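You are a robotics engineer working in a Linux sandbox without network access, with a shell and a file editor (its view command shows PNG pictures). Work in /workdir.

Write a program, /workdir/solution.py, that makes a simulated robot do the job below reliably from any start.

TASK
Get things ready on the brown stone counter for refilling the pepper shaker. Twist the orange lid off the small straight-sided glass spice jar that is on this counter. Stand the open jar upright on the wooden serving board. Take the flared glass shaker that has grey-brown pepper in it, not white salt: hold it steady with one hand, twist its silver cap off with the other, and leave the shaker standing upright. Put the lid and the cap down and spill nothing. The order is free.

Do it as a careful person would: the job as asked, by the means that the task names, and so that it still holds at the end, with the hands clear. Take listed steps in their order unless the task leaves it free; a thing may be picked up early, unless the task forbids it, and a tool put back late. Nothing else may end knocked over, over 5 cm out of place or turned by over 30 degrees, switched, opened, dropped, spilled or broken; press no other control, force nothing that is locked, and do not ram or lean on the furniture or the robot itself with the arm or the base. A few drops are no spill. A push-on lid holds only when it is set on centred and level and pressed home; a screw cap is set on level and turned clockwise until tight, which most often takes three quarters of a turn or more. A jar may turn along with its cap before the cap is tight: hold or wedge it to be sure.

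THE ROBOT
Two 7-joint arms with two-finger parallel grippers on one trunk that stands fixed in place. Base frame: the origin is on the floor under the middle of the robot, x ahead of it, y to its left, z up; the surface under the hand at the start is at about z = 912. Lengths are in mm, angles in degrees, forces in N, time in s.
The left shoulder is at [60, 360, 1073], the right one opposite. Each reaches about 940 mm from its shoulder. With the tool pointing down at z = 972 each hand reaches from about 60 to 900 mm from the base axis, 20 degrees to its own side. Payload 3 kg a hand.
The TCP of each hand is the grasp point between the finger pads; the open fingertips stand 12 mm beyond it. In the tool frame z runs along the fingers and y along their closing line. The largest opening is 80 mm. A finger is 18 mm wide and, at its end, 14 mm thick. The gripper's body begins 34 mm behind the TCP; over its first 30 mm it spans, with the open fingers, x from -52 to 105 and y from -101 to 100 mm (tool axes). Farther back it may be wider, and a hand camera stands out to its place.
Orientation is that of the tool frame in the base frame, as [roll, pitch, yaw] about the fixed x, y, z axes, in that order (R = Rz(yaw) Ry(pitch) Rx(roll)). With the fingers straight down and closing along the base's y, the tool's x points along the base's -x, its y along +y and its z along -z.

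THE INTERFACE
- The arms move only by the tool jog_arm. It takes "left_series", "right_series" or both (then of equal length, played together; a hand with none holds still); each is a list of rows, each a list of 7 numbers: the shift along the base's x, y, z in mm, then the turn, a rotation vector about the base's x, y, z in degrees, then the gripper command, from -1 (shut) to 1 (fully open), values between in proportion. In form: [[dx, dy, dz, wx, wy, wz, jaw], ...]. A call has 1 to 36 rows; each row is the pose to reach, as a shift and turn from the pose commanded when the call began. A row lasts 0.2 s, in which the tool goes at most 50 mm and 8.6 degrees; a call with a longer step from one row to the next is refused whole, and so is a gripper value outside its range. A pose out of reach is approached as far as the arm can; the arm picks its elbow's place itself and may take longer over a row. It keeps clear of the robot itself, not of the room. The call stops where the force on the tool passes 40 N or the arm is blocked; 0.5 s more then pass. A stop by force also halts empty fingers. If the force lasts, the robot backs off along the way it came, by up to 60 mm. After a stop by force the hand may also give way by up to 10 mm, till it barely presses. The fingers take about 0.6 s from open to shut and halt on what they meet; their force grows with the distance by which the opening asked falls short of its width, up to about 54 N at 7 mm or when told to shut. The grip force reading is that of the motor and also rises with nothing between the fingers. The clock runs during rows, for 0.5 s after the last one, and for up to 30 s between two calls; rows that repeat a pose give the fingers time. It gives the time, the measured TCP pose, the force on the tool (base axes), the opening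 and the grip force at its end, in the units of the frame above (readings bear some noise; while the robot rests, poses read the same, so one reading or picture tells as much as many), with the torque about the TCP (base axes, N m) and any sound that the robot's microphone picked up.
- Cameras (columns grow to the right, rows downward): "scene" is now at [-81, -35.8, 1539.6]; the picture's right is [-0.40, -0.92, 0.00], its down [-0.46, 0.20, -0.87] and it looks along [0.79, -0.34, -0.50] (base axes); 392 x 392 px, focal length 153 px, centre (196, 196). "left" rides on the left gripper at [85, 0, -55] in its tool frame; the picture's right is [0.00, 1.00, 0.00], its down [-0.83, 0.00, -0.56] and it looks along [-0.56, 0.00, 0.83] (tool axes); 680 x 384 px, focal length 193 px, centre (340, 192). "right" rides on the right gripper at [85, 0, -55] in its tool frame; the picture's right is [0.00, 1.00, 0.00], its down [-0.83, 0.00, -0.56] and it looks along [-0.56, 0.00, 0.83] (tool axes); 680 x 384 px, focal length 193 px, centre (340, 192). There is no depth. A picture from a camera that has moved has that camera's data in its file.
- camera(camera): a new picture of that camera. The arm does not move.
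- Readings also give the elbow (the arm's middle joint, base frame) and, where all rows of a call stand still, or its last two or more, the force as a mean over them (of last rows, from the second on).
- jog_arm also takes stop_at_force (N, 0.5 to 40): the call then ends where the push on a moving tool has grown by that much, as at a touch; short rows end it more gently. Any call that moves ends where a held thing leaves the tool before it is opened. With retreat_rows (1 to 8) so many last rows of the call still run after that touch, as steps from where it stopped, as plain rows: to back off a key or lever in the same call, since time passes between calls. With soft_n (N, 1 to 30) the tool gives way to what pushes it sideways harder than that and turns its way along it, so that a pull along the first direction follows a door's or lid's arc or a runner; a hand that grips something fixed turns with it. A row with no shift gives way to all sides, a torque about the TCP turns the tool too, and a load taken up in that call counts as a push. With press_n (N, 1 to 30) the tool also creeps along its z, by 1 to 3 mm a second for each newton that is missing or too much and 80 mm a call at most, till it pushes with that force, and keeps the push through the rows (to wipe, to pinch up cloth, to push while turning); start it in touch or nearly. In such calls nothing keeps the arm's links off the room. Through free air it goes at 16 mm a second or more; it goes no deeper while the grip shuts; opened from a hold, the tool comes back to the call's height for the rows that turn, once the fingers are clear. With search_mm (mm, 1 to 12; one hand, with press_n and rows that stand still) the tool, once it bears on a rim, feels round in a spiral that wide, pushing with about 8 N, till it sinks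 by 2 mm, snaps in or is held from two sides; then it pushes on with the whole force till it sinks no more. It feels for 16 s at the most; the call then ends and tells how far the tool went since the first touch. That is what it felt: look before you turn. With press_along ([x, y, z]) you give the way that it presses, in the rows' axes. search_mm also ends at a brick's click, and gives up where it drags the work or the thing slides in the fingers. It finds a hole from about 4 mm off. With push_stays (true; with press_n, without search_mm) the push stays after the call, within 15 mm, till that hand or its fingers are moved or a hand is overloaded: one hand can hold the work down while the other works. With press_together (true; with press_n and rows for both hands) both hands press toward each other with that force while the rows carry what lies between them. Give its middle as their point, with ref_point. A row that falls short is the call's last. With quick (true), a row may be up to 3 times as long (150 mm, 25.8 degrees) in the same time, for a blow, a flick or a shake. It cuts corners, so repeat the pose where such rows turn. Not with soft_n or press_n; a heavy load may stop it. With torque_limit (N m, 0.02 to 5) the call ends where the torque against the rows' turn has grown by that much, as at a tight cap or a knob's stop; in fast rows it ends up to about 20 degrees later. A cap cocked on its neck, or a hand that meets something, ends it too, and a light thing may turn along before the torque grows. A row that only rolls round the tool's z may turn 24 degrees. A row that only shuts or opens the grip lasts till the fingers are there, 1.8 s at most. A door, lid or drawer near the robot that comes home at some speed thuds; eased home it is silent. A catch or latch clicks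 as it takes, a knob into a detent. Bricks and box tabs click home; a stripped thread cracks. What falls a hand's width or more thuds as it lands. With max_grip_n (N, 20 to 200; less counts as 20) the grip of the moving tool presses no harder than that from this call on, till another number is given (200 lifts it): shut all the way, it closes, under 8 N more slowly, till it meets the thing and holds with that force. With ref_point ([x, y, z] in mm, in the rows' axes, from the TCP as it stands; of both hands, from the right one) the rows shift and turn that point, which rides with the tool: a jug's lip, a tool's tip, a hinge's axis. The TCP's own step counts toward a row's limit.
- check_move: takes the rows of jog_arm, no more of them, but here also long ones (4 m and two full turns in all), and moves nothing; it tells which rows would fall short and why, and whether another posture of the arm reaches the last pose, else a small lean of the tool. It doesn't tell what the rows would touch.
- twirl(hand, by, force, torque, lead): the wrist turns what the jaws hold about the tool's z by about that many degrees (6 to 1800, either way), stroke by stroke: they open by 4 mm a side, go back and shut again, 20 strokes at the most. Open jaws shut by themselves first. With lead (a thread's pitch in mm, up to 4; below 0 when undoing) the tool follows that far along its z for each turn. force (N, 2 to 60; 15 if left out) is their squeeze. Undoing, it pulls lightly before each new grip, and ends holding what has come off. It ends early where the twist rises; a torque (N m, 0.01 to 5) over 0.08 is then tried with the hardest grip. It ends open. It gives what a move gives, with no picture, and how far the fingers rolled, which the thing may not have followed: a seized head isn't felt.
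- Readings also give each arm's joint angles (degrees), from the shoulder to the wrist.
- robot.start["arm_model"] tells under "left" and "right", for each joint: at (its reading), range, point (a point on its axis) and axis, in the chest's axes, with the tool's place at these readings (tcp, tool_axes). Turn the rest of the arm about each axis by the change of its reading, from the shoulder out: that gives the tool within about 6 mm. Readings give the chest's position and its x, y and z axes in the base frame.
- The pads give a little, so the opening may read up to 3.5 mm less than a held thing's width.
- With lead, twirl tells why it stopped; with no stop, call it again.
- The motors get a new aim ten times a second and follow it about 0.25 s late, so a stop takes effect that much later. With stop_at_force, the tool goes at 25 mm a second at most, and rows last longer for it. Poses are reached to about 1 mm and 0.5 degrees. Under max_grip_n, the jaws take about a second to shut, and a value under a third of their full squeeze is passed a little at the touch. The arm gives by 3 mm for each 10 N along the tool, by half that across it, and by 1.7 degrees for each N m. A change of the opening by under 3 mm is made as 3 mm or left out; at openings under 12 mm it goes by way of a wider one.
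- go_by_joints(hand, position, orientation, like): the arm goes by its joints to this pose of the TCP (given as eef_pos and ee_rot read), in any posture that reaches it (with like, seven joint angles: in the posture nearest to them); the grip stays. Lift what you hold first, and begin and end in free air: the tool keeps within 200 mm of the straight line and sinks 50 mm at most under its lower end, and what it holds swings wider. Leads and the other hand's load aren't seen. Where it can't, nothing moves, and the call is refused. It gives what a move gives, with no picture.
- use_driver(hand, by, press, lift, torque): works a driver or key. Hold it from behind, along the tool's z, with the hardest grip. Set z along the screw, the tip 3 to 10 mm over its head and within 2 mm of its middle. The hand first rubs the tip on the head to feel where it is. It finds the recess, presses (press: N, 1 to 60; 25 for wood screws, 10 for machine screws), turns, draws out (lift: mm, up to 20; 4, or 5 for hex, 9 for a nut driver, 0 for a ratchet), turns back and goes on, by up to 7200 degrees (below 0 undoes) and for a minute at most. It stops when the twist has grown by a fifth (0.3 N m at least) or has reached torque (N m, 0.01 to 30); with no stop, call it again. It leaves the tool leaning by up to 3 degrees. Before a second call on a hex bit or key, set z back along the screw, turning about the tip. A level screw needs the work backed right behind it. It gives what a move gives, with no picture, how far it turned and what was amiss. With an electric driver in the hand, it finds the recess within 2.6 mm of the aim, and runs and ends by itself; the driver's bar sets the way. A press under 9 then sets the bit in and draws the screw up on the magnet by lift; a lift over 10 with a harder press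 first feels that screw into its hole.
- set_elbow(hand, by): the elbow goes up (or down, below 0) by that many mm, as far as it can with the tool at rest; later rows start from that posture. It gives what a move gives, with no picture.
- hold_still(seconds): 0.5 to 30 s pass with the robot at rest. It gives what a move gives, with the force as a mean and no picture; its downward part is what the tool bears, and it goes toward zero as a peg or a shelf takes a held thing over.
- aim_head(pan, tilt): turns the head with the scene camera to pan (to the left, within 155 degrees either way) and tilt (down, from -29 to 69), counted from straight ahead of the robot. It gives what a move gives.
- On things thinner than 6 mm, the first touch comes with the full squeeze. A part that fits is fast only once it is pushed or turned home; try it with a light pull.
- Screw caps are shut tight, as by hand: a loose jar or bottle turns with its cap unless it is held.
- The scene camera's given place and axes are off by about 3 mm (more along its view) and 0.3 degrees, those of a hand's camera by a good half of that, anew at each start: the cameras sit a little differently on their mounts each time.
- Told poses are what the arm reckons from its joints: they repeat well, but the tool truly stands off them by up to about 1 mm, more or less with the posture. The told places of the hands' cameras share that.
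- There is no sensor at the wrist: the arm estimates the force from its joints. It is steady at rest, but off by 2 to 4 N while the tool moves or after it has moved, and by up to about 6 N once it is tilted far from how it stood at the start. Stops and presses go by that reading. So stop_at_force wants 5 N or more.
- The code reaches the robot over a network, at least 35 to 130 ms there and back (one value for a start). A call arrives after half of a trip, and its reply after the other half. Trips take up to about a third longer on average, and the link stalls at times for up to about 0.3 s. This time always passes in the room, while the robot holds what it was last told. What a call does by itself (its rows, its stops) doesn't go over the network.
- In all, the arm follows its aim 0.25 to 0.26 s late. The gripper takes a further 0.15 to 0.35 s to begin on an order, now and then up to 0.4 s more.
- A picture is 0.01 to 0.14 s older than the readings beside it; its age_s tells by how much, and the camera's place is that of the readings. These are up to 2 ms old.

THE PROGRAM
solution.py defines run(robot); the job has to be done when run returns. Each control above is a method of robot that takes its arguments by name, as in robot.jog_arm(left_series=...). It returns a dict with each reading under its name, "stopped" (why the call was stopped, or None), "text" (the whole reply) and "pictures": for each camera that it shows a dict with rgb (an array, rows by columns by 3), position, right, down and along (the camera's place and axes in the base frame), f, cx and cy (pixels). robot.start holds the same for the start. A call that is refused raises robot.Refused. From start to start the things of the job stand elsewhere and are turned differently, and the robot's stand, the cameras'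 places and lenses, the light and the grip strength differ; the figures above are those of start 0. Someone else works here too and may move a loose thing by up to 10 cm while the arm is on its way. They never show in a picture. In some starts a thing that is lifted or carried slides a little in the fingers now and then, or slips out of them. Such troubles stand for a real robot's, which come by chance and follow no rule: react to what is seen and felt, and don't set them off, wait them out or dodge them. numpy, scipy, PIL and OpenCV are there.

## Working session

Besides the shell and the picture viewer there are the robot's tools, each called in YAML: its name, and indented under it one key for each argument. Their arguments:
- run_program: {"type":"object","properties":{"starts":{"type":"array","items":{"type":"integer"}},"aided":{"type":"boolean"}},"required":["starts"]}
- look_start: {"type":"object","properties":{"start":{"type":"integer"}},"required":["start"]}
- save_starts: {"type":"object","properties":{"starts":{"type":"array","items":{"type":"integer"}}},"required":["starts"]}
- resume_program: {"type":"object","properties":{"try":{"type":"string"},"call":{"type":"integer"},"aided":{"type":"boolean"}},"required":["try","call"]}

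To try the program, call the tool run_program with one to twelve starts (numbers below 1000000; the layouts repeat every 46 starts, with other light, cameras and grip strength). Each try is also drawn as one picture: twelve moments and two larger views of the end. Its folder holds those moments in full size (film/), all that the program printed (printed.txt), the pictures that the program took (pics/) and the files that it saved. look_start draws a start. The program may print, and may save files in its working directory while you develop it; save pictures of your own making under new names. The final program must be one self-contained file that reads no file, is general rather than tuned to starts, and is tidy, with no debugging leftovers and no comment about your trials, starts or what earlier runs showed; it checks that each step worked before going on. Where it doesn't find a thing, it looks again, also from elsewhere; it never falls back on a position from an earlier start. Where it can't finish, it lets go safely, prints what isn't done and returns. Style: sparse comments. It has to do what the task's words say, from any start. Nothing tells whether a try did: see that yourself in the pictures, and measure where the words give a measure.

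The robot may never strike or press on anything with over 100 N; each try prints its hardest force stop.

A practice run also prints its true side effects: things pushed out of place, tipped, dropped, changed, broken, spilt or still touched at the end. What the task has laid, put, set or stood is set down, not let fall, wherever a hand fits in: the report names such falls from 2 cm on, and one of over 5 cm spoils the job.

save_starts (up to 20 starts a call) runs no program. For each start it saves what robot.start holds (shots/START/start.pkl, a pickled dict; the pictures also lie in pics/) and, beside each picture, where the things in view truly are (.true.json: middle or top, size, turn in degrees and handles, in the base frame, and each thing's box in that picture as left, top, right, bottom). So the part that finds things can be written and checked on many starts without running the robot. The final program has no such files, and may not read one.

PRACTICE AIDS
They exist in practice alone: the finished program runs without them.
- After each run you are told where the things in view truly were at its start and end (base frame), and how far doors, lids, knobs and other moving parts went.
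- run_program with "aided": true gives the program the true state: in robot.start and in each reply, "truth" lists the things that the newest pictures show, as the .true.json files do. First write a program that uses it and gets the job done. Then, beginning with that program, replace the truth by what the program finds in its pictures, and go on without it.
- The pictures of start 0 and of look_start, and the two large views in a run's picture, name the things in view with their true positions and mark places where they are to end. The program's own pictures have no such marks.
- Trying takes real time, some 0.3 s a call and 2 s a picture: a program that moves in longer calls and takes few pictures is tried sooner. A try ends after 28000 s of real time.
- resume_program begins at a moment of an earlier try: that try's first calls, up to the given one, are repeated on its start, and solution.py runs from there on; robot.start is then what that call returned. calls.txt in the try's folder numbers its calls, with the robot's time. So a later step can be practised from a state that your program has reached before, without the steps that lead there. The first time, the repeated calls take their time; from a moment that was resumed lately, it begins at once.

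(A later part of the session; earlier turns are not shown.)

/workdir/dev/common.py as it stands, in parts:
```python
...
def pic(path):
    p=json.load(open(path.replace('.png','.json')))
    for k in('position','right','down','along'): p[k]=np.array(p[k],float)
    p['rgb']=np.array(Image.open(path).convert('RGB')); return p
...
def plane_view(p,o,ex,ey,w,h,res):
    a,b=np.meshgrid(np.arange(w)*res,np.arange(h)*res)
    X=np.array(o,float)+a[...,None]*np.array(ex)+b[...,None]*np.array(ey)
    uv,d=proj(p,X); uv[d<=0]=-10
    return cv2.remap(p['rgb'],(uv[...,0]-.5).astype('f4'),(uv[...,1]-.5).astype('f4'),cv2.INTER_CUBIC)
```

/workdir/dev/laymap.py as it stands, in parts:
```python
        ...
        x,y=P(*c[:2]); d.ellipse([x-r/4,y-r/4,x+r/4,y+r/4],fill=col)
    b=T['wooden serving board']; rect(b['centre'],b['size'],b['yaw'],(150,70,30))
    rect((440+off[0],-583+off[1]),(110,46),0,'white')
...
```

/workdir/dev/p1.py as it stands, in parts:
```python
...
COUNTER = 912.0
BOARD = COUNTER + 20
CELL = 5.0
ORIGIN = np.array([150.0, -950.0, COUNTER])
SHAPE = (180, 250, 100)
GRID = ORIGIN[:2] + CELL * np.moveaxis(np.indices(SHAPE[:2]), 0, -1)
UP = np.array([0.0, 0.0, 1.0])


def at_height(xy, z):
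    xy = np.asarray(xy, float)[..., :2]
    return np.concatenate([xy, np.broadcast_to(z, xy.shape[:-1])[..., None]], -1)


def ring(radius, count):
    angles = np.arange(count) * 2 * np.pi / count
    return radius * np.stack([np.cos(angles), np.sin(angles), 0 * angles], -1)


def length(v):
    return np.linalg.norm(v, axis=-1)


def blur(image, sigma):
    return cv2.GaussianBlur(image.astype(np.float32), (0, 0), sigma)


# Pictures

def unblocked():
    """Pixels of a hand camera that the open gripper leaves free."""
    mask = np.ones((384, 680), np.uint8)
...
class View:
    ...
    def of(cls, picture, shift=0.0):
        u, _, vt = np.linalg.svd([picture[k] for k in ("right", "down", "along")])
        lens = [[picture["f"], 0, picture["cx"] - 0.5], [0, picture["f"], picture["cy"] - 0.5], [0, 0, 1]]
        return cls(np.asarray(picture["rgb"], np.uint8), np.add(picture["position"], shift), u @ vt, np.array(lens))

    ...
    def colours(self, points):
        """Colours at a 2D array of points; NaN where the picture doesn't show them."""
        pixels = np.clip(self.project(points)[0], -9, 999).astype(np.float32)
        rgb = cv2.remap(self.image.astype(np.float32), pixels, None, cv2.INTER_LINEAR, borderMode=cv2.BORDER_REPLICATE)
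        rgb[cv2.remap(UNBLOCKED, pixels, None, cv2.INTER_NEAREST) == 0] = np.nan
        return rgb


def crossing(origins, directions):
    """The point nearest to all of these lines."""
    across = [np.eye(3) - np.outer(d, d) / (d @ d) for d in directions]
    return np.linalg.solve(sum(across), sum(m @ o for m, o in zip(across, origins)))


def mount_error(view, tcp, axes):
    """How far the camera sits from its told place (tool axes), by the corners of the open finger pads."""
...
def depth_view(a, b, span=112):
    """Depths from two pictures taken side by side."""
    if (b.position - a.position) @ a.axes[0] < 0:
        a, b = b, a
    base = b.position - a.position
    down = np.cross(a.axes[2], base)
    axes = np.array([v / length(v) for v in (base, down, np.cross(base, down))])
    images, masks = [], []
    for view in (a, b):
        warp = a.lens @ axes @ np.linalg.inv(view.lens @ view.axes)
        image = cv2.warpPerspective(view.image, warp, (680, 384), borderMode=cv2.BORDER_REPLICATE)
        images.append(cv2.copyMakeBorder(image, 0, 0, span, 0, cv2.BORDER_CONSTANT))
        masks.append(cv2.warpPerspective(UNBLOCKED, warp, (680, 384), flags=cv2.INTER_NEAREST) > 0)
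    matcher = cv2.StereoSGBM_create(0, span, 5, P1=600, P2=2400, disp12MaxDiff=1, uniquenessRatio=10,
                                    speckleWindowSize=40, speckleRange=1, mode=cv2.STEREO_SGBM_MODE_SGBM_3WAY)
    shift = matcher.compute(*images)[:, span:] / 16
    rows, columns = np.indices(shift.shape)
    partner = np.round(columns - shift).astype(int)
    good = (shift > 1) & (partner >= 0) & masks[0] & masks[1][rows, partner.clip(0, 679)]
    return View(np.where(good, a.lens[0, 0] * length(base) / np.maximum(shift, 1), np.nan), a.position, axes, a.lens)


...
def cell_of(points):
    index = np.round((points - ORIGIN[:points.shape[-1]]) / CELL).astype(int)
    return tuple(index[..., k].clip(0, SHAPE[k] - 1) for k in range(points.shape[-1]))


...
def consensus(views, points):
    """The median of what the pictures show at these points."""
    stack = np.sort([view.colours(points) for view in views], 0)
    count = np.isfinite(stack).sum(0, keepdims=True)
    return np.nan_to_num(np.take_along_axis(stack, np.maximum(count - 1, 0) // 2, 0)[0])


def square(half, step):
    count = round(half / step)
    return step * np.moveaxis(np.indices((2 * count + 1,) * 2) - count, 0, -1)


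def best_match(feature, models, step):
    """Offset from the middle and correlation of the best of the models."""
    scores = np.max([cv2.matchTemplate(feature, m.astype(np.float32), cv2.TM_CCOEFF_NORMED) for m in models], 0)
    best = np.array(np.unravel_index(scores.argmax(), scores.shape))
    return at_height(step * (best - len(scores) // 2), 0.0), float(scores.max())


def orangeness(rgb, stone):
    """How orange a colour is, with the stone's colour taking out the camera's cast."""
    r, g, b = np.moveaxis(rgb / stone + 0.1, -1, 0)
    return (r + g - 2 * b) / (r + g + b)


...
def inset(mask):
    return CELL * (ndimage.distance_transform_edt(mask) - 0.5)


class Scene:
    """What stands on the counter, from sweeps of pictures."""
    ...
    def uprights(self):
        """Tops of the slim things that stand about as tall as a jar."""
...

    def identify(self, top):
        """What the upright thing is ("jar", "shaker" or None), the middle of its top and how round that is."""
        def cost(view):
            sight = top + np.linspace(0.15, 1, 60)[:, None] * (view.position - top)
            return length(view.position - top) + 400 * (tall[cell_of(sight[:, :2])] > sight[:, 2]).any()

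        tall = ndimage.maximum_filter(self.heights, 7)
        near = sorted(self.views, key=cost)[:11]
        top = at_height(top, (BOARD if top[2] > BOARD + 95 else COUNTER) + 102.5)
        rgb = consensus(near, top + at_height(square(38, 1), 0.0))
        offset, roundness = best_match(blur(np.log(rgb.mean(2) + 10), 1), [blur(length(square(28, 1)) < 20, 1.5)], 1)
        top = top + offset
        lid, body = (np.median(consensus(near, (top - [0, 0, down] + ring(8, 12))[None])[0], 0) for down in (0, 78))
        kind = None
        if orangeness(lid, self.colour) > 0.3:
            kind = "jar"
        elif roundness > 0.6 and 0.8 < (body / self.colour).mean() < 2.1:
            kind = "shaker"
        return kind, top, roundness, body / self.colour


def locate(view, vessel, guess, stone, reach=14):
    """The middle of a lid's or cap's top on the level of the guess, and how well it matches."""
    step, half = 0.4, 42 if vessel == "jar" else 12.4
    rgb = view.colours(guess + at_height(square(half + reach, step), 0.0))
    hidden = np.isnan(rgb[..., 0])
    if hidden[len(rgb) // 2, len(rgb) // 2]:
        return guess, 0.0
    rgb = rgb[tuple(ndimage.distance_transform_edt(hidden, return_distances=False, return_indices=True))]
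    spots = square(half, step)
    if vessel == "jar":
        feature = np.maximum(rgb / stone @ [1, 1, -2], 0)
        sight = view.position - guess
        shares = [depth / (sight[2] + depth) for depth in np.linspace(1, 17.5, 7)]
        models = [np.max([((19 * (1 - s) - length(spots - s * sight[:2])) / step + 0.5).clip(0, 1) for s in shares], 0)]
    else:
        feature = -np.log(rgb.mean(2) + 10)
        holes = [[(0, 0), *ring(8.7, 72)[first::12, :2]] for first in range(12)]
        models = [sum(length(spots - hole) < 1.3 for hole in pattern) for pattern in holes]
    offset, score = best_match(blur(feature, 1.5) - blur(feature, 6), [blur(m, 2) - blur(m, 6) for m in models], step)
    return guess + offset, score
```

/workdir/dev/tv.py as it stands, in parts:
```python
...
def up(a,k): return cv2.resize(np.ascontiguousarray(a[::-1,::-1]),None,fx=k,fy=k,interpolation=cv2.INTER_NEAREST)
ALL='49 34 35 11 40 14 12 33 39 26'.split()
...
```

```bash
cd /workdir/dev; grep cmd ../runs/011_start4/log.txt | cut -c7-; cat > h1.py <<'E'
from common import *
import glob
o=[]
for f in sorted(glob.glob('../runs/011_start4/pics/*_left.png'))[1:]:
    p=pic(f); im=plane_view(p,[400+140,-100,1220+310],[-1,0,0],[0,0,-1],400,470,.7).copy()
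    for k in range(-100,101,50): cv2.line(im,(int((140+k)/.7),0),(int((140+k)/.7),470),(255,0,0) if k else (0,255,0),1)
    for k in range(0,301,50): cv2.line(im,(0,int((310-k)/.7)),(400,int((310-k)/.7)),(0,100,255),1)
    o.append(im)
Image.fromarray(np.hstack(o)).save('m1.png')
E
python3 h1.py
```

```text
cmd [ 400.  150. 1300.] err [ 0.4 -0.6  0.7] [-0.  -0.  -0.2] q [4.4, -38.7, -2.6, 147.0, 89.1, 87.3, -108.2] elbow [-73.1, 374.0, 1371.1]
cmd [ 400. -100. 1220.] err [ 0.   0.2 -0.5] [0. 0. 0.] q [8.1, -26.2, 23.3, 121.1, 10.1, 83.4, 28.1] elbow [-16.0, -337.9, 1389.9]
cmd [ 400. -100. 1220.] err [ 0.2 -0.3 -0.1] [-0.   0.   0.1] q [24.4, -24.2, 10.4, 121.2, 4.3, 82.6, -56.7] elbow [3.0, -369.0, 1395.0]
cmd [ 400. -100. 1220.] err [ 0.  -0.6 -0.1] [-0.1 -0.   0.1] q [9.0, -26.1, 22.5, 121.1, 9.7, 83.4, 28.3] elbow [-15.1, -340.0, 1390.0]
cmd [ 400. -100. 1220.] err [ 0.  -0.1 -0.3] [-0.   0.   0.1] q [-10.0, -31.3, 36.4, 120.6, 18.0, 85.6, 110.7] elbow [-37.0, -293.2, 1377.8]
cmd [ 400. -100. 1220.] err [ 0.1 -1.1 -0.5] [ 0.1  0.3 32.4] q [-92.1, -98.7, 32.5, 111.4, 72.7, 146.5, 118.5] elbow [116.2, -39.0, 1093.9]
cmd [ 400. -400. 1220.] err [-0.2 -0.4  0.3] [-0.   0.1 32.3] q [-77.1, -61.3, 40.1, 129.5, 35.2, 102.3, 11.2] elbow [57.1, -107.0, 1280.0]
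cmd [ 400. -400. 1220.] err [-0.4 -1.4  0.3] [-0.  -0.2 32.1] q [-52.3, -47.6, 29.7, 131.8, 21.6, 91.5, -62.7] elbow [-21.0, -188.9, 1339.0]
cmd [ 400.   60. 1070.] err [ 0.  -0.1  0.9] [-0.1 -0.   0. ] q [11.6, -13.4, 6.0, 156.5, 105.0, 80.9, -144.3] elbow [65.1, 350.2, 1399.1]
cmd [ 400.  -70. 1055.] err [ 0.  -0.3  0.5] [-0.   0.  -0.3] q [20.6, -1.1, 16.3, 144.6, 121.1, 69.5, -149.2] elbow [119.9, 313.0, 1391.1]
cmd [ 400.  250. 1200.] err [0.7 0.3 0.3] [-0.  -0.  -0.2] q [-3.8, -30.2, -13.8, 152.4, 75.6, 99.6, -123.0] elbow [-31.0, 373.9, 1385.8]
cmd [ 480. -600. 1230.] err [-0.1 -1.1  0.3] [10.4  3.5 30.3] q [-62.5, -5.7, 36.6, 99.2, -10.9, 99.1, -79.1] elbow [120.0, -368.0, 1394.2]
cmd [ 430. -480. 1200.] err [-0.1 -1.  -0.2] [-0.   0.  32.3] q [-44.0, -33.2, 19.9, 129.7, 10.8, 82.0, -150.9] elbow [2.0, -264.8, 1379.9]
cmd [ 430. -300. 1060.] err [-0.4 -1.4  0.3] [-0.1  0.2 32.1] q [-51.3, -51.3, 52.7, 147.1, 39.9, 74.6, -56.7] elbow [-23.0, -151.1, 1309.8]
cmd [ 740. -300. 1050.] err [ 0.2 -0.9  0.2] [ 0.1  0.1 32.4] q [-128.1, -43.4, 114.3, 84.9, 40.0, 77.6, -48.9] elbow [267.9, -215.7, 1278.9]
cmd [ 430. -300. 1060.] err [ 0.4 -0.5 -0.1] [ 0.1 -0.4 32.3] q [-49.8, -50.2, 51.7, 147.6, 39.4, 73.2, -56.2] elbow [-26.1, -157.9, 1315.1]
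```

View /workdir/dev/m1.png

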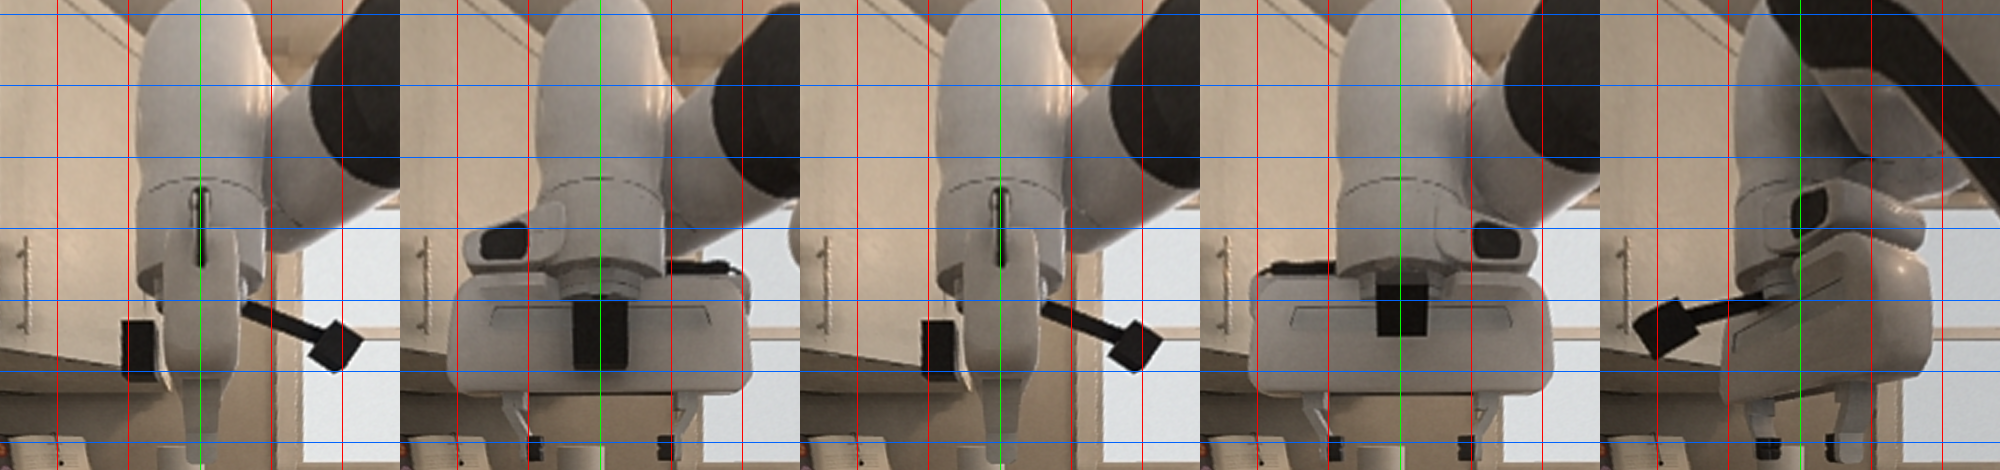

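```bash
cd /workdir/dev
python3 - <<'E'
import pickle,numpy as np
A=[];
for i in range(50):
    s=pickle.load(open(f'/workdir/shots/{i}/start.pkl','rb')); A.append([*s['right_eef_pos'],*s['left_eef_pos'],*np.abs(s['right_ee_rot']),s['right_width'],*s['chest position']])
A=np.array(A); np.set_printoptions(suppress=True,linewidth=200); print(A.min(0)); print(A.max(0))
E
python3 - <<'E'
s=open('p1.py').read()
s=s.replace("SHAPE = (180, 250, 100)","SHAPE = (180, 230, 100)")
s=s.replace('''UP = np.array([0.0, 0.0, 1.0])

''','''UP = np.array([0.0, 0.0, 1.0])


@dataclass(frozen=True)
class Vessel:
    """Sizes in mm; a grip is a height above the foot and the width there."""
    name: str
    cover: str
    radius: float
    height: float
    cover_height: float
    cover_width: float
    shut_grip: tuple
    open_grip: tuple
    foot_grip: tuple


JAR = Vessel("spice jar", "lid", 21.5, 103.0, 18.0, 38.0, (75.0, 42.0), (75.0, 42.0), (27.0, 42.0))
SHAKER = Vessel("pepper shaker", "cap", 28.5, 102.4, 15.0, 40.5, (98.0, 40.5), (92.0, 33.3), (27.0, 55.4))


class Trouble(Exception):
    pass

''')
a=s.index('    def identify'); b=s.index('def locate')
s=s[:a]+'''    def identify(self, top):
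        """Which vessel the upright thing is, if any, and how round its top looks."""
        def cost(view):
            sight = top + np.linspace(0.15, 1, 60)[:, None] * (view.position - top)
            hidden = (tall[cell_of(sight[:, :2])] > sight[:, 2]).any()
            return length(view.position - top) + 300 * hidden + 999 * np.isnan(view.colours(top[None, None])).any()

        tall = ndimage.maximum_filter(self.heights, 7)
        near = sorted(self.views, key=cost)[:11]
        grey = np.log(consensus(near, top + at_height(square(38, 1), 0.0)).mean(2) + 10)
        roundness = best_match(blur(grey, 1), [blur(length(square(28, 1)) < 20, 1.5)], 1)[1]
        cover, filling = (np.median(consensus(near, (top - down * UP + ring(8, 12))[None])[0], 0) for down in (0, 78))
        if orangeness(cover, self.colour) > 0.3:
            return JAR, roundness
        peppery = 0.8 < (filling / self.colour).mean() < 2.0
        return SHAKER if peppery and roundness > 0.55 else None, roundness

    def find(self, vessel):
        """The middle of the shut vessel's top, or None."""
        found = []
        for top in self.uprights():
            top[2] = (BOARD if top[2] > BOARD + 96 else COUNTER) + vessel.height
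            kind, roundness = self.identify(top)
            if kind is vessel:
                found.append((roundness, tuple(top)))
        return np.array(max(found)[1]) if found else None


'''+s[b:]
s=s.replace('vessel == "jar"','vessel is JAR')
open('p1.py','w').write(s)
E
cat > p2.py <<'E'


# Planning. A pose is x, y, z, yaw, tilt; the last two count from the hand's usual orientation.

POINTING_DOWN = np.diag([-1.0, 1.0, -1.0])
POINTING_RIGHT = np.array([[0.0, 1.0, 0.0], [0.0, 0.0, -1.0], [-1.0, 0.0, 0.0]])
RIGHT_SHOULDER = np.array([60.0, -360.0, 1073.0])
CABINET_BOTTOM, CABINET_SETBACK = COUNTER + 455, 290
MARGIN = 28.0


def pose_at(point, yaw=0.0, tilt=0.0):
    return np.array([*point, yaw, tilt], float)


def raised(poses, by):
    return poses + np.multiply.outer(by, [0, 0, 1, 0, 0])


def turning(poses):
    turns = Rotation.from_euler("ZY", poses[..., 3:].reshape(-1, 2), degrees=True)
    return turns.as_matrix().reshape(poses.shape[:-1] + (3, 3))


def hand_balls(opening):
    """The gripper, its camera and the wrist as balls (x, y, z, radius) in tool axes."""
    balls = [(0, y, z, 23) for y in range(-84, 85, 21) for z in (-55, -92)]
    balls += [(-38, 0, -64, 21), (95, 0, -66, 23), (60, 0, -84, 12), (0, -70, -138, 27)]
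    balls += [(0, 0, z, 46) for z in (-150, -185, -220, -250)]
    balls += [(0, side * (opening / 2 + out), z, r)
              for side in (-1, 1) for out, z, r in ((7, 3, 10), (10, -12, 11), (15, -27, 14))]
    return np.array(balls, float)


def vessel_balls(vessel, grip):
    """A carried vessel as balls about the TCP, in base axes."""
    foot = [(x, y, 9 - grip, 10) for x, y, _ in ring(vessel.radius - 9, 6)]
    return np.array(foot + [(0, 0, z - grip, vessel.radius) for z in (30, 55)])


def placed(balls, poses, usual):
    return poses[..., None, :3] + balls[:, :3] @ np.swapaxes(turning(poses) @ usual, -1, -2)


def forearm(poses):
    """Middles of 52 mm balls along the right forearm, with the elbow up."""
    along = turning(poses) @ -UP
    flange = poses[..., :3] - 207 * along
    back = at_height(RIGHT_SHOULDER - flange, 0.0)
    back /= length(back)[..., None]
    offset = back - along * (back * along).sum(-1, keepdims=True)
    wrist = flange + 88 * offset / length(offset)[..., None]
    side = np.cross(back, UP)
    return np.stack([wrist + far * (back + 0.1 * UP) + out * side for far in (0, 70, 140) for out in (0, 70)], -2)


def reachable(poses):
    """Whether the right arm takes these poses well inside its joints' ranges."""
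    out = poses[..., :3] - RIGHT_SHOULDER
    twist = poses[..., 3] - np.degrees(np.arctan2(out[..., 1], out[..., 0]))
    wrist = forearm(poses)[..., 0, :] - RIGHT_SHOULDER
    return (twist > -88) & (twist < 170) & (length(out[..., :2]) > 240) & (length(wrist) < 685)


class Space:
    """Distances to whatever stands on the counter or hangs above it."""

    def __init__(self, heights, corner):
        levels = COUNTER + CELL * np.arange(SHAPE[2])
        x, y = np.moveaxis(GRID - corner, -1, 0)
        cabinets = (x > CABINET_SETBACK) | (x - y > CABINET_SETBACK + 40) | (y < -335)
        flat = np.array([cv2.distanceTransform(
            np.uint8((heights <= max(z, COUNTER + 16)) & ~(cabinets & (z >= CABINET_BOTTOM))), cv2.DIST_L2, 0)
            for z in levels]).clip(0, 20) ** 2
        squares = flat.copy()
        for k in range(1, 18):
            np.minimum(squares[k:], flat[:-k] + k * k, out=squares[k:])
            np.minimum(squares[:-k], flat[k:] + k * k, out=squares[:-k])
        self.distance = np.moveaxis(CELL * np.sqrt(squares), 0, -1)

    def at(self, points):
        return self.distance[cell_of(points)]

    def gaps(self, poses, opening, load=None):
        """Free room round each ball of the right arm and its load."""
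        balls = hand_balls(opening)
        gaps = [self.at(placed(balls, poses, POINTING_DOWN)) - balls[:, 3], self.at(forearm(poses)) - 52]
        if load is not None:
            gaps.append(self.at(poses[..., None, :3] + load[:, :3]) - load[:, 3])
        return np.concatenate(gaps, -1)

    def room(self, poses, opening, load=None):
        return np.where(reachable(poses), self.gaps(poses, opening, load).min(-1), -50.0)

    def route(self, start, goal, opening, load=None, low=-np.inf):
        """Poses to pass on the way to the goal. Heights under `low` are avoided; a load stays upright."""
        def spread(vias, count):
            ends = np.concatenate([np.broadcast_to(start, vias[:, :1].shape), vias,
                                   np.broadcast_to(goal, vias[:, :1].shape)], 1)
            steps = np.diff(ends, axis=1)[:, :, None]
            poses = ends[:, :-1, None] + steps * (np.arange(count)[:, None] + 0.5) / count
            return poses, length(steps * [1, 1, 1, 1.5, 3])

        def cost(vias):
            poses, spans = spread(vias, 12)
            tight = (np.maximum(MARGIN - self.gaps(poses, opening, load), 0) ** 3).sum(-1) / 300
            sunk = np.maximum(low - poses[..., 2], 0) / 30
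            return (spans * (1 + tight + sunk + 500 * ~reachable(poses))).mean(-1).sum(-1) + 0.02 * (spans ** 2).sum((1, 2)) ** 0.5

        least = min(8.0, self.room(np.array([start, goal]), opening, load).min() - 3)
        random = np.random.default_rng(0)
        for _ in range(5):
            best = np.linspace(start, goal, 5)[1:-1]
            for scale in (1, 1, 0.7, 0.5, 0.35, 0.25, 0.15, 0.1, 0.06):
                noise = random.normal(0, scale, (160, 3, 5)) * (random.random((160, 3, 5)) < 0.6)
                noise += random.normal(0, scale, (160, 1, 5)) * (random.random((160, 1, 1)) < 0.5)
                noise[0] = 0
                vias = best + noise * [70, 70, 60, 25, 0 if load is not None else 6]
                vias[..., 2] = vias[..., 2].clip(min(start[2], goal[2]), max(SURVEY_HEIGHT, start[2]))
                best = vias[cost(vias).argmin()]
            if self.room(spread(best[None], 40)[0], opening, load).min() >= least:
                return [*best, goal]
        raise Trouble("there is no clear way for the hand")


# Moving

SURVEY_HEIGHT = COUNTER + 318


class Hand:
    def __init__(self, robot, side, usual, readings):
        self.robot, self.side, self.usual, self.readings = robot, side, usual, readings
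        self.opening = 80.0
        self.pose = np.zeros(5)
        self.settle()

    def read(self, name):
        return np.array(self.readings[f"{self.side}_{name}"], float)

    def measured_axes(self):
        return Rotation.from_euler("xyz", self.read("ee_rot"), degrees=True).as_matrix()

    def settle(self):
        """Take the measured pose as the commanded one."""
        self.axes = self.measured_axes()
        yaw, tilt, _ = Rotation.from_matrix(self.axes @ self.usual.T).as_euler("ZYX", degrees=True)
        self.pose = pose_at(self.read("eef_pos"), self.pose[3] + (yaw - self.pose[3] + 180) % 360 - 180, tilt)

    def play(self, poses, **options):
        """Run through poses, one a row; false if the hand was stopped or fell short."""
        while len(poses):
            count = min(36, 1 + int((abs(poses[1:, 3] - self.pose[3]) < 165).cumprod().sum()))
            part, poses = poses[:count], poses[count:]
            axes = turning(part) @ self.usual
            turns = Rotation.from_matrix(axes @ self.axes.T).as_rotvec(degrees=True)
            rows = np.c_[part[:, :3] - self.pose[:3], turns, np.full(count, self.opening / 40 - 1)]
            self.readings.update(self.robot.jog_arm(**{f"{self.side}_series": rows.tolist()}, **options))
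            self.pose, self.axes = part[-1].copy(), axes[-1]
            short = (length(self.read("eef_pos") - self.pose[:3]) > 9
                     or Rotation.from_matrix(self.measured_axes() @ self.axes.T).magnitude() > 0.1)
            if self.readings["stopped"] or short:
                self.settle()
                return False
        return True

    def move(self, *goals, step=40.0, rest=0, **options):
        """Ease from goal to goal, by at most `step` mm a row."""
        rows, here = [], self.pose
        for goal in goals:
            count = int(np.ceil(1.5 * max(length(goal[:3] - here[:3]) / step, length(goal[3:] - here[3:]) / 7.5, 0.1)))
            t = np.arange(1, count + 1)[:, None] / count
            rows += list(here + (goal - here) * t * t * (3 - 2 * t))
            here = goal
        return self.play(np.array(rows + rest * [here]), **options)

    def go(self, *goals, **options):
        if not self.move(*goals, **options):
            raise Trouble(f"the {self.side} hand was held up: {self.readings['stopped'] or 'out of reach'}")

    def creep(self, goal, step=2.5, force=7.0):
        """Go slowly until something is touched; true if nothing was."""
        count = max(1, int(np.ceil(length(goal[:3] - self.pose[:3]) / step)))
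        return self.play(np.linspace(self.pose, goal, count + 1)[1:], stop_at_force=force)

    def grip(self, opening):
        self.opening = opening
        self.play(np.array([self.pose] * 3))

    def holds(self, width, slack=3.0):
        return self.opening == 0 and abs(self.read("width") - width) < slack
E
cat > p3.py <<'E'


# The job

PARK = pose_at((400, 250, 1200))
PARK_JOINTS = [0, -28, -10, 150, 78, 97, -125]
HOLDER_HEIGHT = COUNTER + 140
HOVER_HEIGHT = COUNTER + 144
CARRY_HEIGHT = COUNTER + 120
MATCH = {JAR: 0.35, SHAKER: 0.48}


class Job:
    def __init__(self, robot):
        self.robot = robot
        self.readings = dict(robot.start)
        self.left = Hand(robot, "left", POINTING_RIGHT, self.readings)
        self.right = Hand(robot, "right", POINTING_DOWN, self.readings)
        self.mount = mount_error(View.of(robot.start["pictures"]["right"]), self.right.pose[:3], self.right.axes)
        self.scene = self.heights = self.space = self.station = None
        self.surveys = 0

    def look(self):
        return View.of(self.robot.camera(camera="right")["pictures"]["right"], self.right.axes @ self.mount)

    def travel(self, goal, load=None, low=-np.inf):
        opening = float(self.right.read("width"))
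        self.right.go(*self.space.route(self.right.pose, goal, opening, load, low), step=40 if load is None else 30, rest=1)

    def park_left(self):
        self.readings.update(self.robot.go_by_joints(
            hand="left", position=PARK[:3].tolist(), orientation=[0, 90, -90], like=PARK_JOINTS))
        self.left.settle()
        self.left.go(PARK)

    def sweep(self, x, ys, z, tilt=0.0):
        views = []
        for y in ys:
            self.right.go(pose_at((x, y, z), 0, tilt))
            views.append(self.look())
        return views

    def survey(self):
        """Map the counter, from a little elsewhere each time."""
        shift = 17.0 * (self.surveys % 3)
        self.surveys += 1
        self.right.grip(80)
        if self.space is None:
            self.right.go(raised(self.right.pose, max(0, SURVEY_HEIGHT - self.right.pose[2])))
        else:
            self.travel(pose_at((380 + shift, -40 - shift, SURVEY_HEIGHT)))
        sweeps = [self.sweep(380 + shift, np.arange(-40, -680, -48) - shift, SURVEY_HEIGHT)]
        corner = Scene(sweeps).corner
        ys = np.arange(corner[1] + 10, -30, 48) + shift / 2
        self.right.go(pose_at((400, ys[0], SURVEY_HEIGHT)))
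        sweeps.append(self.sweep(corner[0] + 200 - shift, ys, SURVEY_HEIGHT))
        sweeps.append(self.sweep(corner[0] + 180 - shift, ys[-2::-1], SURVEY_HEIGHT + 10, -25))
        self.scene = Scene(sweeps)
        self.heights = self.scene.heights.copy()
        self.update_space()

    def update_space(self):
        heights = self.heights.copy()
        if self.station is not None:
            balls = hand_balls(60)
            for centre, radius in zip(placed(balls, self.left.pose, POINTING_RIGHT), balls[:, 3]):
                self.mark(centre + radius * UP, radius, heights)
            self.mark(self.station + 100 * UP, 22, heights)
        self.space = Space(heights, self.scene.corner)

    def mark(self, top, radius, heights=None):
        heights = self.heights if heights is None else heights
        near = length(GRID - top[:2]) <= radius
        heights[near] = np.maximum(heights[near], top[2])

    def erase(self, top):
        self.heights[(length(GRID - top[:2]) < 44) & (self.heights > BOARD + 15) & (self.heights < top[2] + 15)] = COUNTER
        self.update_space()

    def seen(self, vessel, guess, reach=14):
        """Where the lid's or cap's top is in a new picture, or None."""
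        top, score = locate(self.look(), vessel, guess, self.scene.colour, reach)
        return top if score > MATCH[vessel] else None

    def choose_grasp(self, point):
        poses = np.array([pose_at(point, yaw, tilt) for yaw in range(-100, 181, 10) for tilt in range(-30, 31, 10)])
        rise = max(HOVER_HEIGHT - point[2], 40)
        room = np.min([self.space.room(raised(poses, by), 80) for by in np.linspace(0, rise, 5)], 0)
        best = (3 * np.maximum(MARGIN - room, 0) + 0.8 * abs(poses[:, 4]) + 0.03 * abs(poses[:, 3])).argmin()
        if room[best] < 3:
            raise Trouble("there is no room for the hand there")
        return poses[best], rise

    def headroom(self, pose, load, least, most):
        """How far to stay above this pose: as near to `most` as there is room for."""
        rises = np.append(np.arange(least, most, 5.0), max(least, most))
        room = self.space.room(raised(pose, rises), float(self.right.read("width")), load)
        enough = room >= np.minimum(np.maximum.accumulate(room), 18) - 2
        return rises[max(int(enough.cumprod().sum()) - 1, 0)]

    def choose_station(self, vessel, tilt):
        """Where the vessel's foot is to be while the left hand holds it."""
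        spots = GRID[::3, ::3].reshape(-1, 2)
        spots = spots[(abs(spots - self.scene.corner - [110, 340]) < [70, 95]).all(1)]
        holder = np.array([pose_at((*spot, HOLDER_HEIGHT + up)) for up in (0, 25, 50, 75, 100) for spot in spots])
        balls = hand_balls(80)
        room = np.min([(self.space.at(placed(balls, holder + [0, back, 0, 0, 0], POINTING_RIGHT)) - balls[:, 3]).min(-1)
                       for back in (0, 40, 80, 120)], 0)
        foot = raised(holder, -vessel.foot_grip[0])
        grip = vessel.shut_grip[0]
        room = np.minimum(room, self.space.room(raised(foot, grip) + [0, 0, 0, 0, tilt], 50, vessel_balls(vessel, grip)))
        cost = (8 * np.maximum(20 - room, 0) + holder[:, 2]
                + 0.3 * length(holder[:, :2] - self.scene.corner - [85, 400]))
        if room[cost.argmin()] < 5:
            raise Trouble("there is no room for both hands")
        return foot[cost.argmin(), :3]

    def choose_spot(self, surface, level, grip, margin, opening):
        """A free place on a surface for what the right hand holds, and the hand's pose there."""
        free = inset(surface & (self.heights < level + 28))[::2, ::2].ravel()
        spots = GRID[::2, ::2].reshape(-1, 2)
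        far = length(spots - self.right.pose[:2])
        cost = 6 * np.maximum(margin - free, 0) + 0.2 * far
        order = np.argsort(np.where(free > 0.6 * margin, cost, np.inf))[:min(700, (free > 0.6 * margin).sum())]
        if not len(order):
            raise Trouble("there is no free place")
        yaws = np.arange(-60, 151, 15)
        poses = np.array([[pose_at((*spot, level + grip), yaw) for yaw in yaws] for spot in spots[order]])
        room = np.min([self.space.room(raised(poses, by), opening) for by in (0, 17, 35)], 0)
        cost = cost[order, None] + 4 * np.maximum(MARGIN - room, 0) + 0.1 * abs(yaws - self.right.pose[3])
        best = np.unravel_index(cost.argmin(), cost.shape)
        if room[best] < 4:
            raise Trouble("there is no room to set it down")
        return poses[best]

    def pick(self, vessel, top):
        """Grip the shut vessel; false if it isn't where it was seen."""
        right, (grip, width) = self.right, vessel.shut_grip
        drop = (vessel.height - grip) * UP
        grasp, rise = self.choose_grasp(top - drop)
        self.travel(raised(grasp, rise), low=HOVER_HEIGHT)
        top = self.seen(vessel, top)
        if top is None:
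            return False
        grasp[:3] = top - drop
        right.go(raised(grasp, rise), raised(grasp, drop[2] + 26), rest=1)
        top = self.seen(vessel, top, 8)
        if top is None:
            return False
        grasp[:3] = top - drop
        right.go(raised(grasp, drop[2] + 18))
        if right.creep(grasp, 5, 10) and self.seen(vessel, top, 5) is not None:
            right.grip(0)
            if right.holds(width):
                return True
            right.grip(80)
        right.go(raised(grasp, rise))
        return False

    def hand_over(self, vessel):
        """Carry the vessel into the left hand's grip."""
        left, right, (grip, width) = self.left, self.right, vessel.shut_grip
        load = vessel_balls(vessel, grip)
        foot = self.choose_station(vessel, right.pose[4])
        right.go(raised(right.pose, self.headroom(right.pose, load, 35, CARRY_HEIGHT + grip - right.pose[2])), step=20)
        if not right.holds(width):
            raise Trouble(f"the {vessel.name} slipped out")
        self.travel(pose_at(foot + grip * UP, 0, right.pose[4]), load, CARRY_HEIGHT + grip)
        if not right.holds(width):
            raise Trouble(f"the {vessel.name} slipped out")
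        hold = pose_at(foot + vessel.foot_grip[0] * UP)
        left.go(hold + [0, 110, 10, 0, 0], hold + [0, 45, 0, 0, 0])
        if not left.creep(hold, 5, 10):
            raise Trouble("the left hand met something")
        left.grip(0)
        if not left.holds(vessel.foot_grip[1]):
            raise Trouble(f"the left hand didn't get the {vessel.name}")
        self.station = foot
        right.grip(width + 10)
        right.go(pose_at(foot + (vessel.height + 26) * UP, 0, right.pose[4]), step=20)

    def measure_top(self, vessel):
        """The held vessel's top, from two sides."""
        top, views, points = self.station + vessel.height * UP, [], []
        self.right.grip(80)
        for yaw in (70, -20):
            self.right.go(pose_at(top + 30 * UP, yaw), rest=1)
            view = self.look()
            point, score = locate(view, vessel, top, self.scene.colour, 22)
            if score < MATCH[vessel] - 0.1:
                raise Trouble(f"the {vessel.cover} isn't to be seen")
            views.append(view.position)
            points.append(point - view.position)
        return crossing(views, points)

    def unscrew(self, vessel):
        left, right = self.left, self.right
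        top = self.measure_top(vessel)
        self.station = top - vessel.height * UP
        for stroke in range(8):
            start = pose_at(top + (min(1.3 * stroke, 3) - 2.5) * UP, -20)
            right.grip(vessel.cover_width + 16)
            right.go(start)
            right.grip(0)
            if not right.holds(vessel.cover_width):
                raise Trouble(f"the {vessel.cover} wasn't gripped")
            end = start + [0, 0, 1.3, 160, 0]
            right.go(end, rest=1)
            if not left.holds(vessel.foot_grip[1]):
                raise Trouble(f"the {vessel.name} left the holding hand")
            if stroke:
                before = right.read("eef_pos")[2]
                right.go(raised(end, 5), rest=2)
                if right.read("eef_pos")[2] - before > 4 and right.creep(raised(end, 32), 4, 12):
                    return
                right.go(end)
        raise Trouble(f"the {vessel.cover} doesn't come off")

    def set_down(self, goal, load, width, low):
        """Lower what the right hand holds until it is borne, and let go."""
        right = self.right
        rise = self.headroom(goal, load, 35, low - goal[2])
        self.travel(raised(goal, rise), load, low)
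        if not right.holds(width):
            raise Trouble("it slipped out")
        if right.creep(raised(goal, 10), 5, 9) and right.creep(raised(goal, -6), 2, 6):
            raise Trouble("nothing bears it there")
        rest = right.pose.copy()
        right.grip(width + 20)
        right.grip(80)
        right.go(raised(rest, 45), step=15, rest=1)
        return rest

    def lay_cover(self, vessel):
        self.update_space()
        grip = vessel.cover_height - 2.5
        goal = self.choose_spot(self.scene.stone, COUNTER, grip, 50, 80)
        self.set_down(goal, np.array([[0.0, 0.0, 0.0, 22.0]]), vessel.cover_width, HOVER_HEIGHT)
        top = self.seen(vessel, at_height(goal, COUNTER + vessel.cover_height))
        if top is None:
            raise Trouble(f"the {vessel.cover} isn't where it was put")
        self.mark(top, 24)
        self.scene.stone &= length(GRID - top[:2]) > 24
        self.update_space()

    def take_back(self, vessel):
        left, right, (grip, width) = self.left, self.right, vessel.open_grip
        grasp = pose_at(self.station + grip * UP)
        right.grip(width + 12)
        self.travel(raised(grasp, vessel.height - grip + 35), low=HOVER_HEIGHT)
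        if not left.holds(vessel.foot_grip[1]) or not right.creep(grasp, 5, 10):
            raise Trouble(f"the open {vessel.name} can't be taken over")
        right.grip(0)
        if not right.holds(width):
            raise Trouble(f"the open {vessel.name} wasn't gripped")
        left.grip(80)
        left.go(left.pose + [0, 110, 10, 0, 0], PARK)
        self.station = None
        self.update_space()

    def stand(self, vessel):
        grip, width = vessel.open_grip
        if vessel is JAR:
            goal = self.choose_spot(self.scene.board, BOARD, grip, 45, 80)
        else:
            goal = self.choose_spot(self.scene.stone, COUNTER, grip, 65, 80)
        self.set_down(goal, vessel_balls(vessel, grip), width, CARRY_HEIGHT + grip)
        self.look()
        self.mark(goal[:3] + (vessel.height - grip) * UP, vessel.radius + 3)
        self.update_space()
        return goal

    def open(self, vessel):
        for _ in range(5):
            self.survey()
            top = self.scene.find(vessel)
            if top is not None:
                self.erase(top)
                if self.pick(vessel, top):
                    break
        else:
            raise Trouble(f"the {vessel.name} wasn't found")
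        self.hand_over(vessel)
        self.unscrew(vessel)
        self.lay_cover(vessel)
        self.take_back(vessel)
        self.stand(vessel)


def run(robot):
    job = Job(robot)
    job.park_left()
    try:
        job.open(JAR)
        job.open(SHAKER)
        job.travel(pose_at((400, -250, SURVEY_HEIGHT)))
        job.look()
        print("done")
    except Trouble as trouble:
        print("Not done:", trouble)
E
cat > p4.py <<'E'


# ---- dev logger
import time, functools, traceback
LOG = open('log.txt', 'w')
np.set_printoptions(precision=1, suppress=True, linewidth=200)
def log(*a): print(*a, file=LOG, flush=True)
STD = ('clock', 'left_', 'right_', 'chest', 'head pan', 'left joints allow', 'right joints allow')
class Spy:
    def __init__(s, r): s.r = r; s.start = r.start; s.Refused = r.Refused; s.n = 0; s.T = {}; s.quiet = False
    def __getattr__(s, name):
        def f(**k):
            r = getattr(s.r, name)(**k); s.n += 1
            t = r.get('truth')
            if t:
                t = t.get('things', t) if isinstance(t, dict) else t
                T = {q['name']: q for q in t}
                if name == 'camera' and not s.quiet: log('   truth', [(n, T[n]['centre'], T[n].get('tilt')) for n in ('spice jar', 'lid', 'pepper shaker', 'pepper shaker cap') if n in T])
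            if 'left_eef_pos' in r:
                extra = [l for l in r['text'].split('\n') if not l.startswith(STD)]
                h = 'left' if 'left_series' in k or k.get('hand') == 'left' else 'right'; o = 'left' if h == 'right' else 'right'
                if not s.quiet or extra or r['stopped']:
                    log(s.n, 't', r['clock'], h[0].upper(), r[h + '_eef_pos'], 'yaw %.0f' % (r[h + '_ee_rot'][2] % 360 - 180), 'w', r[h + '_width'], 'F', r[h + '_wrist_force'], 'Mz', r[h + '_ft_torque'][2], '| w', r[o + '_width'], 'F', r[o + '_wrist_force'], 'STOP ' + str(r['stopped']) if r['stopped'] else '', extra or '')
            elif not s.quiet: log(s.n, name)
            return r
        return f
def trace(owner, name, show=True):
    g = owner[name] if isinstance(owner, dict) else getattr(owner, name)
    def f(*a, **k):
        t = time.process_time()
        if not show: log('==', name)
        if name == 'survey': SPY.quiet = True
        r = g(*a, **k)
        if name == 'survey': SPY.quiet = False
        if show:
            extra = ''
            if name == 'route':
                P = np.concatenate([np.linspace(p, q, 30) for p, q in zip([a[1]] + r, r)]); extra = 'room %.0f' % a[0].room(P, *a[3:5]).min()
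            if name == 'choose_grasp': extra = 'room %.0f' % a[0].space.room(r[0], 80)
            if name == 'choose_spot': extra = 'room %.0f' % a[0].space.room(r, 80)
            log('  ', name, str(r).replace('array', '').replace('  ', ' '), extra, '%.1fs' % (time.process_time() - t))
        return r
    if isinstance(owner, dict): owner[name] = f
    else: setattr(owner, name, f)
for n in 'survey pick hand_over unscrew lay_cover take_back stand'.split(): trace(Job, n, False)
for n in 'choose_grasp choose_station choose_spot measure_top headroom'.split(): trace(Job, n)
trace(Scene, 'find'); trace(Space, 'route'); trace(globals(), 'locate')
_run = run
def run(robot):
    global SPY
    SPY = Spy(robot); _run(SPY)
E
cat > tp.py <<'E'
import sys,pickle,time
from tv import sweeps,ALL
exec(open('p1.py').read()+open('p2.py').read()+open('p3.py').read())
np.set_printoptions(precision=0,suppress=True,linewidth=200)
class FH:
    pose=pose_at((400,-300,1230))
    def read(s,n): return 42
def room(j,a,r,o,l): return j.space.room(np.concatenate([np.linspace(p,q,30) for p,q in zip([a]+r,r)]),o,l).min()
for s in sys.argv[1:] or ALL:
    S,T=sweeps(s); j=Job.__new__(Job); j.scene=Scene([[View(**v.__dict__) for v in w] for w in S]); j.station=None; j.right=FH(); j.left=FH()
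    for V in(JAR,SHAKER):
        j.heights=j.scene.heights.copy(); top=j.scene.find(V); t=time.time(); j.erase(top); t=time.time()-t
        g,rise=j.choose_grasp(top-(V.height-V.shut_grip[0])*UP); a=pose_at((500,-450,1240),0,-25); t2=time.time(); r=j.space.route(a,raised(g,rise),80,None,HOVER_HEIGHT); t2=time.time()-t2
        print(s,V.cover,'g',g,'room %.0f'%j.space.room(g,80),'approach %.0f'%room(j,a,r,80,None),end=' ')
        load=vessel_balls(V,V.shut_grip[0]); st=j.choose_station(V,g[4]); h=j.headroom(g,load,35,CARRY_HEIGHT+V.shut_grip[0]-g[2]); a=raised(g,h)
        r=j.space.route(a,pose_at(st+V.shut_grip[0]*UP,0,g[4]),42,load,CARRY_HEIGHT+V.shut_grip[0]); print('st',st-[*j.scene.corner,0],'lift %.0f'%h,'carry %.0f'%room(j,a,r,42,load),end=' ')
        j.right.pose=r[-1]*[1,1,1,1,0]
        if V is JAR:
            b=j.choose_spot(j.scene.board,BOARD,75,45,80); print('board',b-[*T['wooden serving board']['centre'][:2],0,0,0],'room %.0f'%j.space.room(b,80),'inset %.0f'%inset(j.scene.board)[cell_of(b[:2])],end=' ')
        print('%.1f %.1f'%(t,t2))
E
python3 tp.py
```

```text
[ 307.9 -569.3 1189.6  404.9  -91.7 1187.2  179.7    0.   179.9   79.9   -0.3   -0.2 1072.8]
[ 495.6 -296.4 1295.1  584.8  119.3 1297.3  180.     0.2  180.    80.2    0.2    0.2 1073.2]
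49 lid g [ 575. -163.  987.  -10.    0.] room 32 approach 48 st [  90.  405. 1050.] lift 120 carry 48 board [ -14.  -15. 1007.  -45.    0.] room 32 inset 48 0.2 0.4
49 cap g [ 651. -618. 1010.  120.  -20.] room 29 approach 23 st [  90.  405. 1050.] lift 55 carry 8 0.4 0.5
34 lid g [ 582. -398.  987.    0.    0.] room 45 approach 44 st [  85.  405. 1050.] lift 120 carry 35 board [  32.   24. 1007.  -30.    0.] room 26 inset 47 0.2 0.6
34 cap g [ 641. -550. 1010.  -30.   20.] room 41 approach 22 st [  85.  405. 1050.] lift 55 carry 19 0.3 0.5
35 lid g [519. -57. 987.  20.   0.] room 32 approach 44 st [  85.  405. 1025.] lift 120 carry 48 board [ -25.   -1. 1007.   45.    0.] room 29 inset 53 0.2 0.5
35 cap g [ 586. -554. 1010.  -30.   20.] room 34 approach 21 st [  85.  405. 1025.] lift 55 carry 14 0.3 0.4
11 lid g [ 436. -197.  987.    0.    0.] room 48 approach 48 st [  85.  405. 1050.] lift 120 carry 48 board [ -35.    4. 1007.   30.    0.] room 28 inset 47 0.2 0.5
11 cap g [ 375. -551. 1010.  -60.  -10.] room 30 approach 35 st [  85.  405. 1050.] lift 120 carry 30 0.3 0.6
40 lid g [511. -45. 987.   0.   0.] room 41 approach 48 st [  80.  405. 1050.] lift 120 carry 48 board [ -65.   98. 1007.    0.    0.] room 36 inset 34 0.3 0.5
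40 cap g [ 529. -692. 1010.   80.  -20.] room 28 approach 24 Traceback (most recent call last):
  File "/workdir/dev/tp.py", line 16, in <module>
    r=j.space.route(a,pose_at(st+V.shut_grip[0]*UP,0,g[4]),42,load,CARRY_HEIGHT+V.shut_grip[0]); print('st',st-[*j.scene.corner,0],'lift %.0f'%h,'carry %.0f'%room(j,a,r,42,load),end=' ')
  File "<string>", line 433, in route
Trouble: there is no clear way for the hand
```

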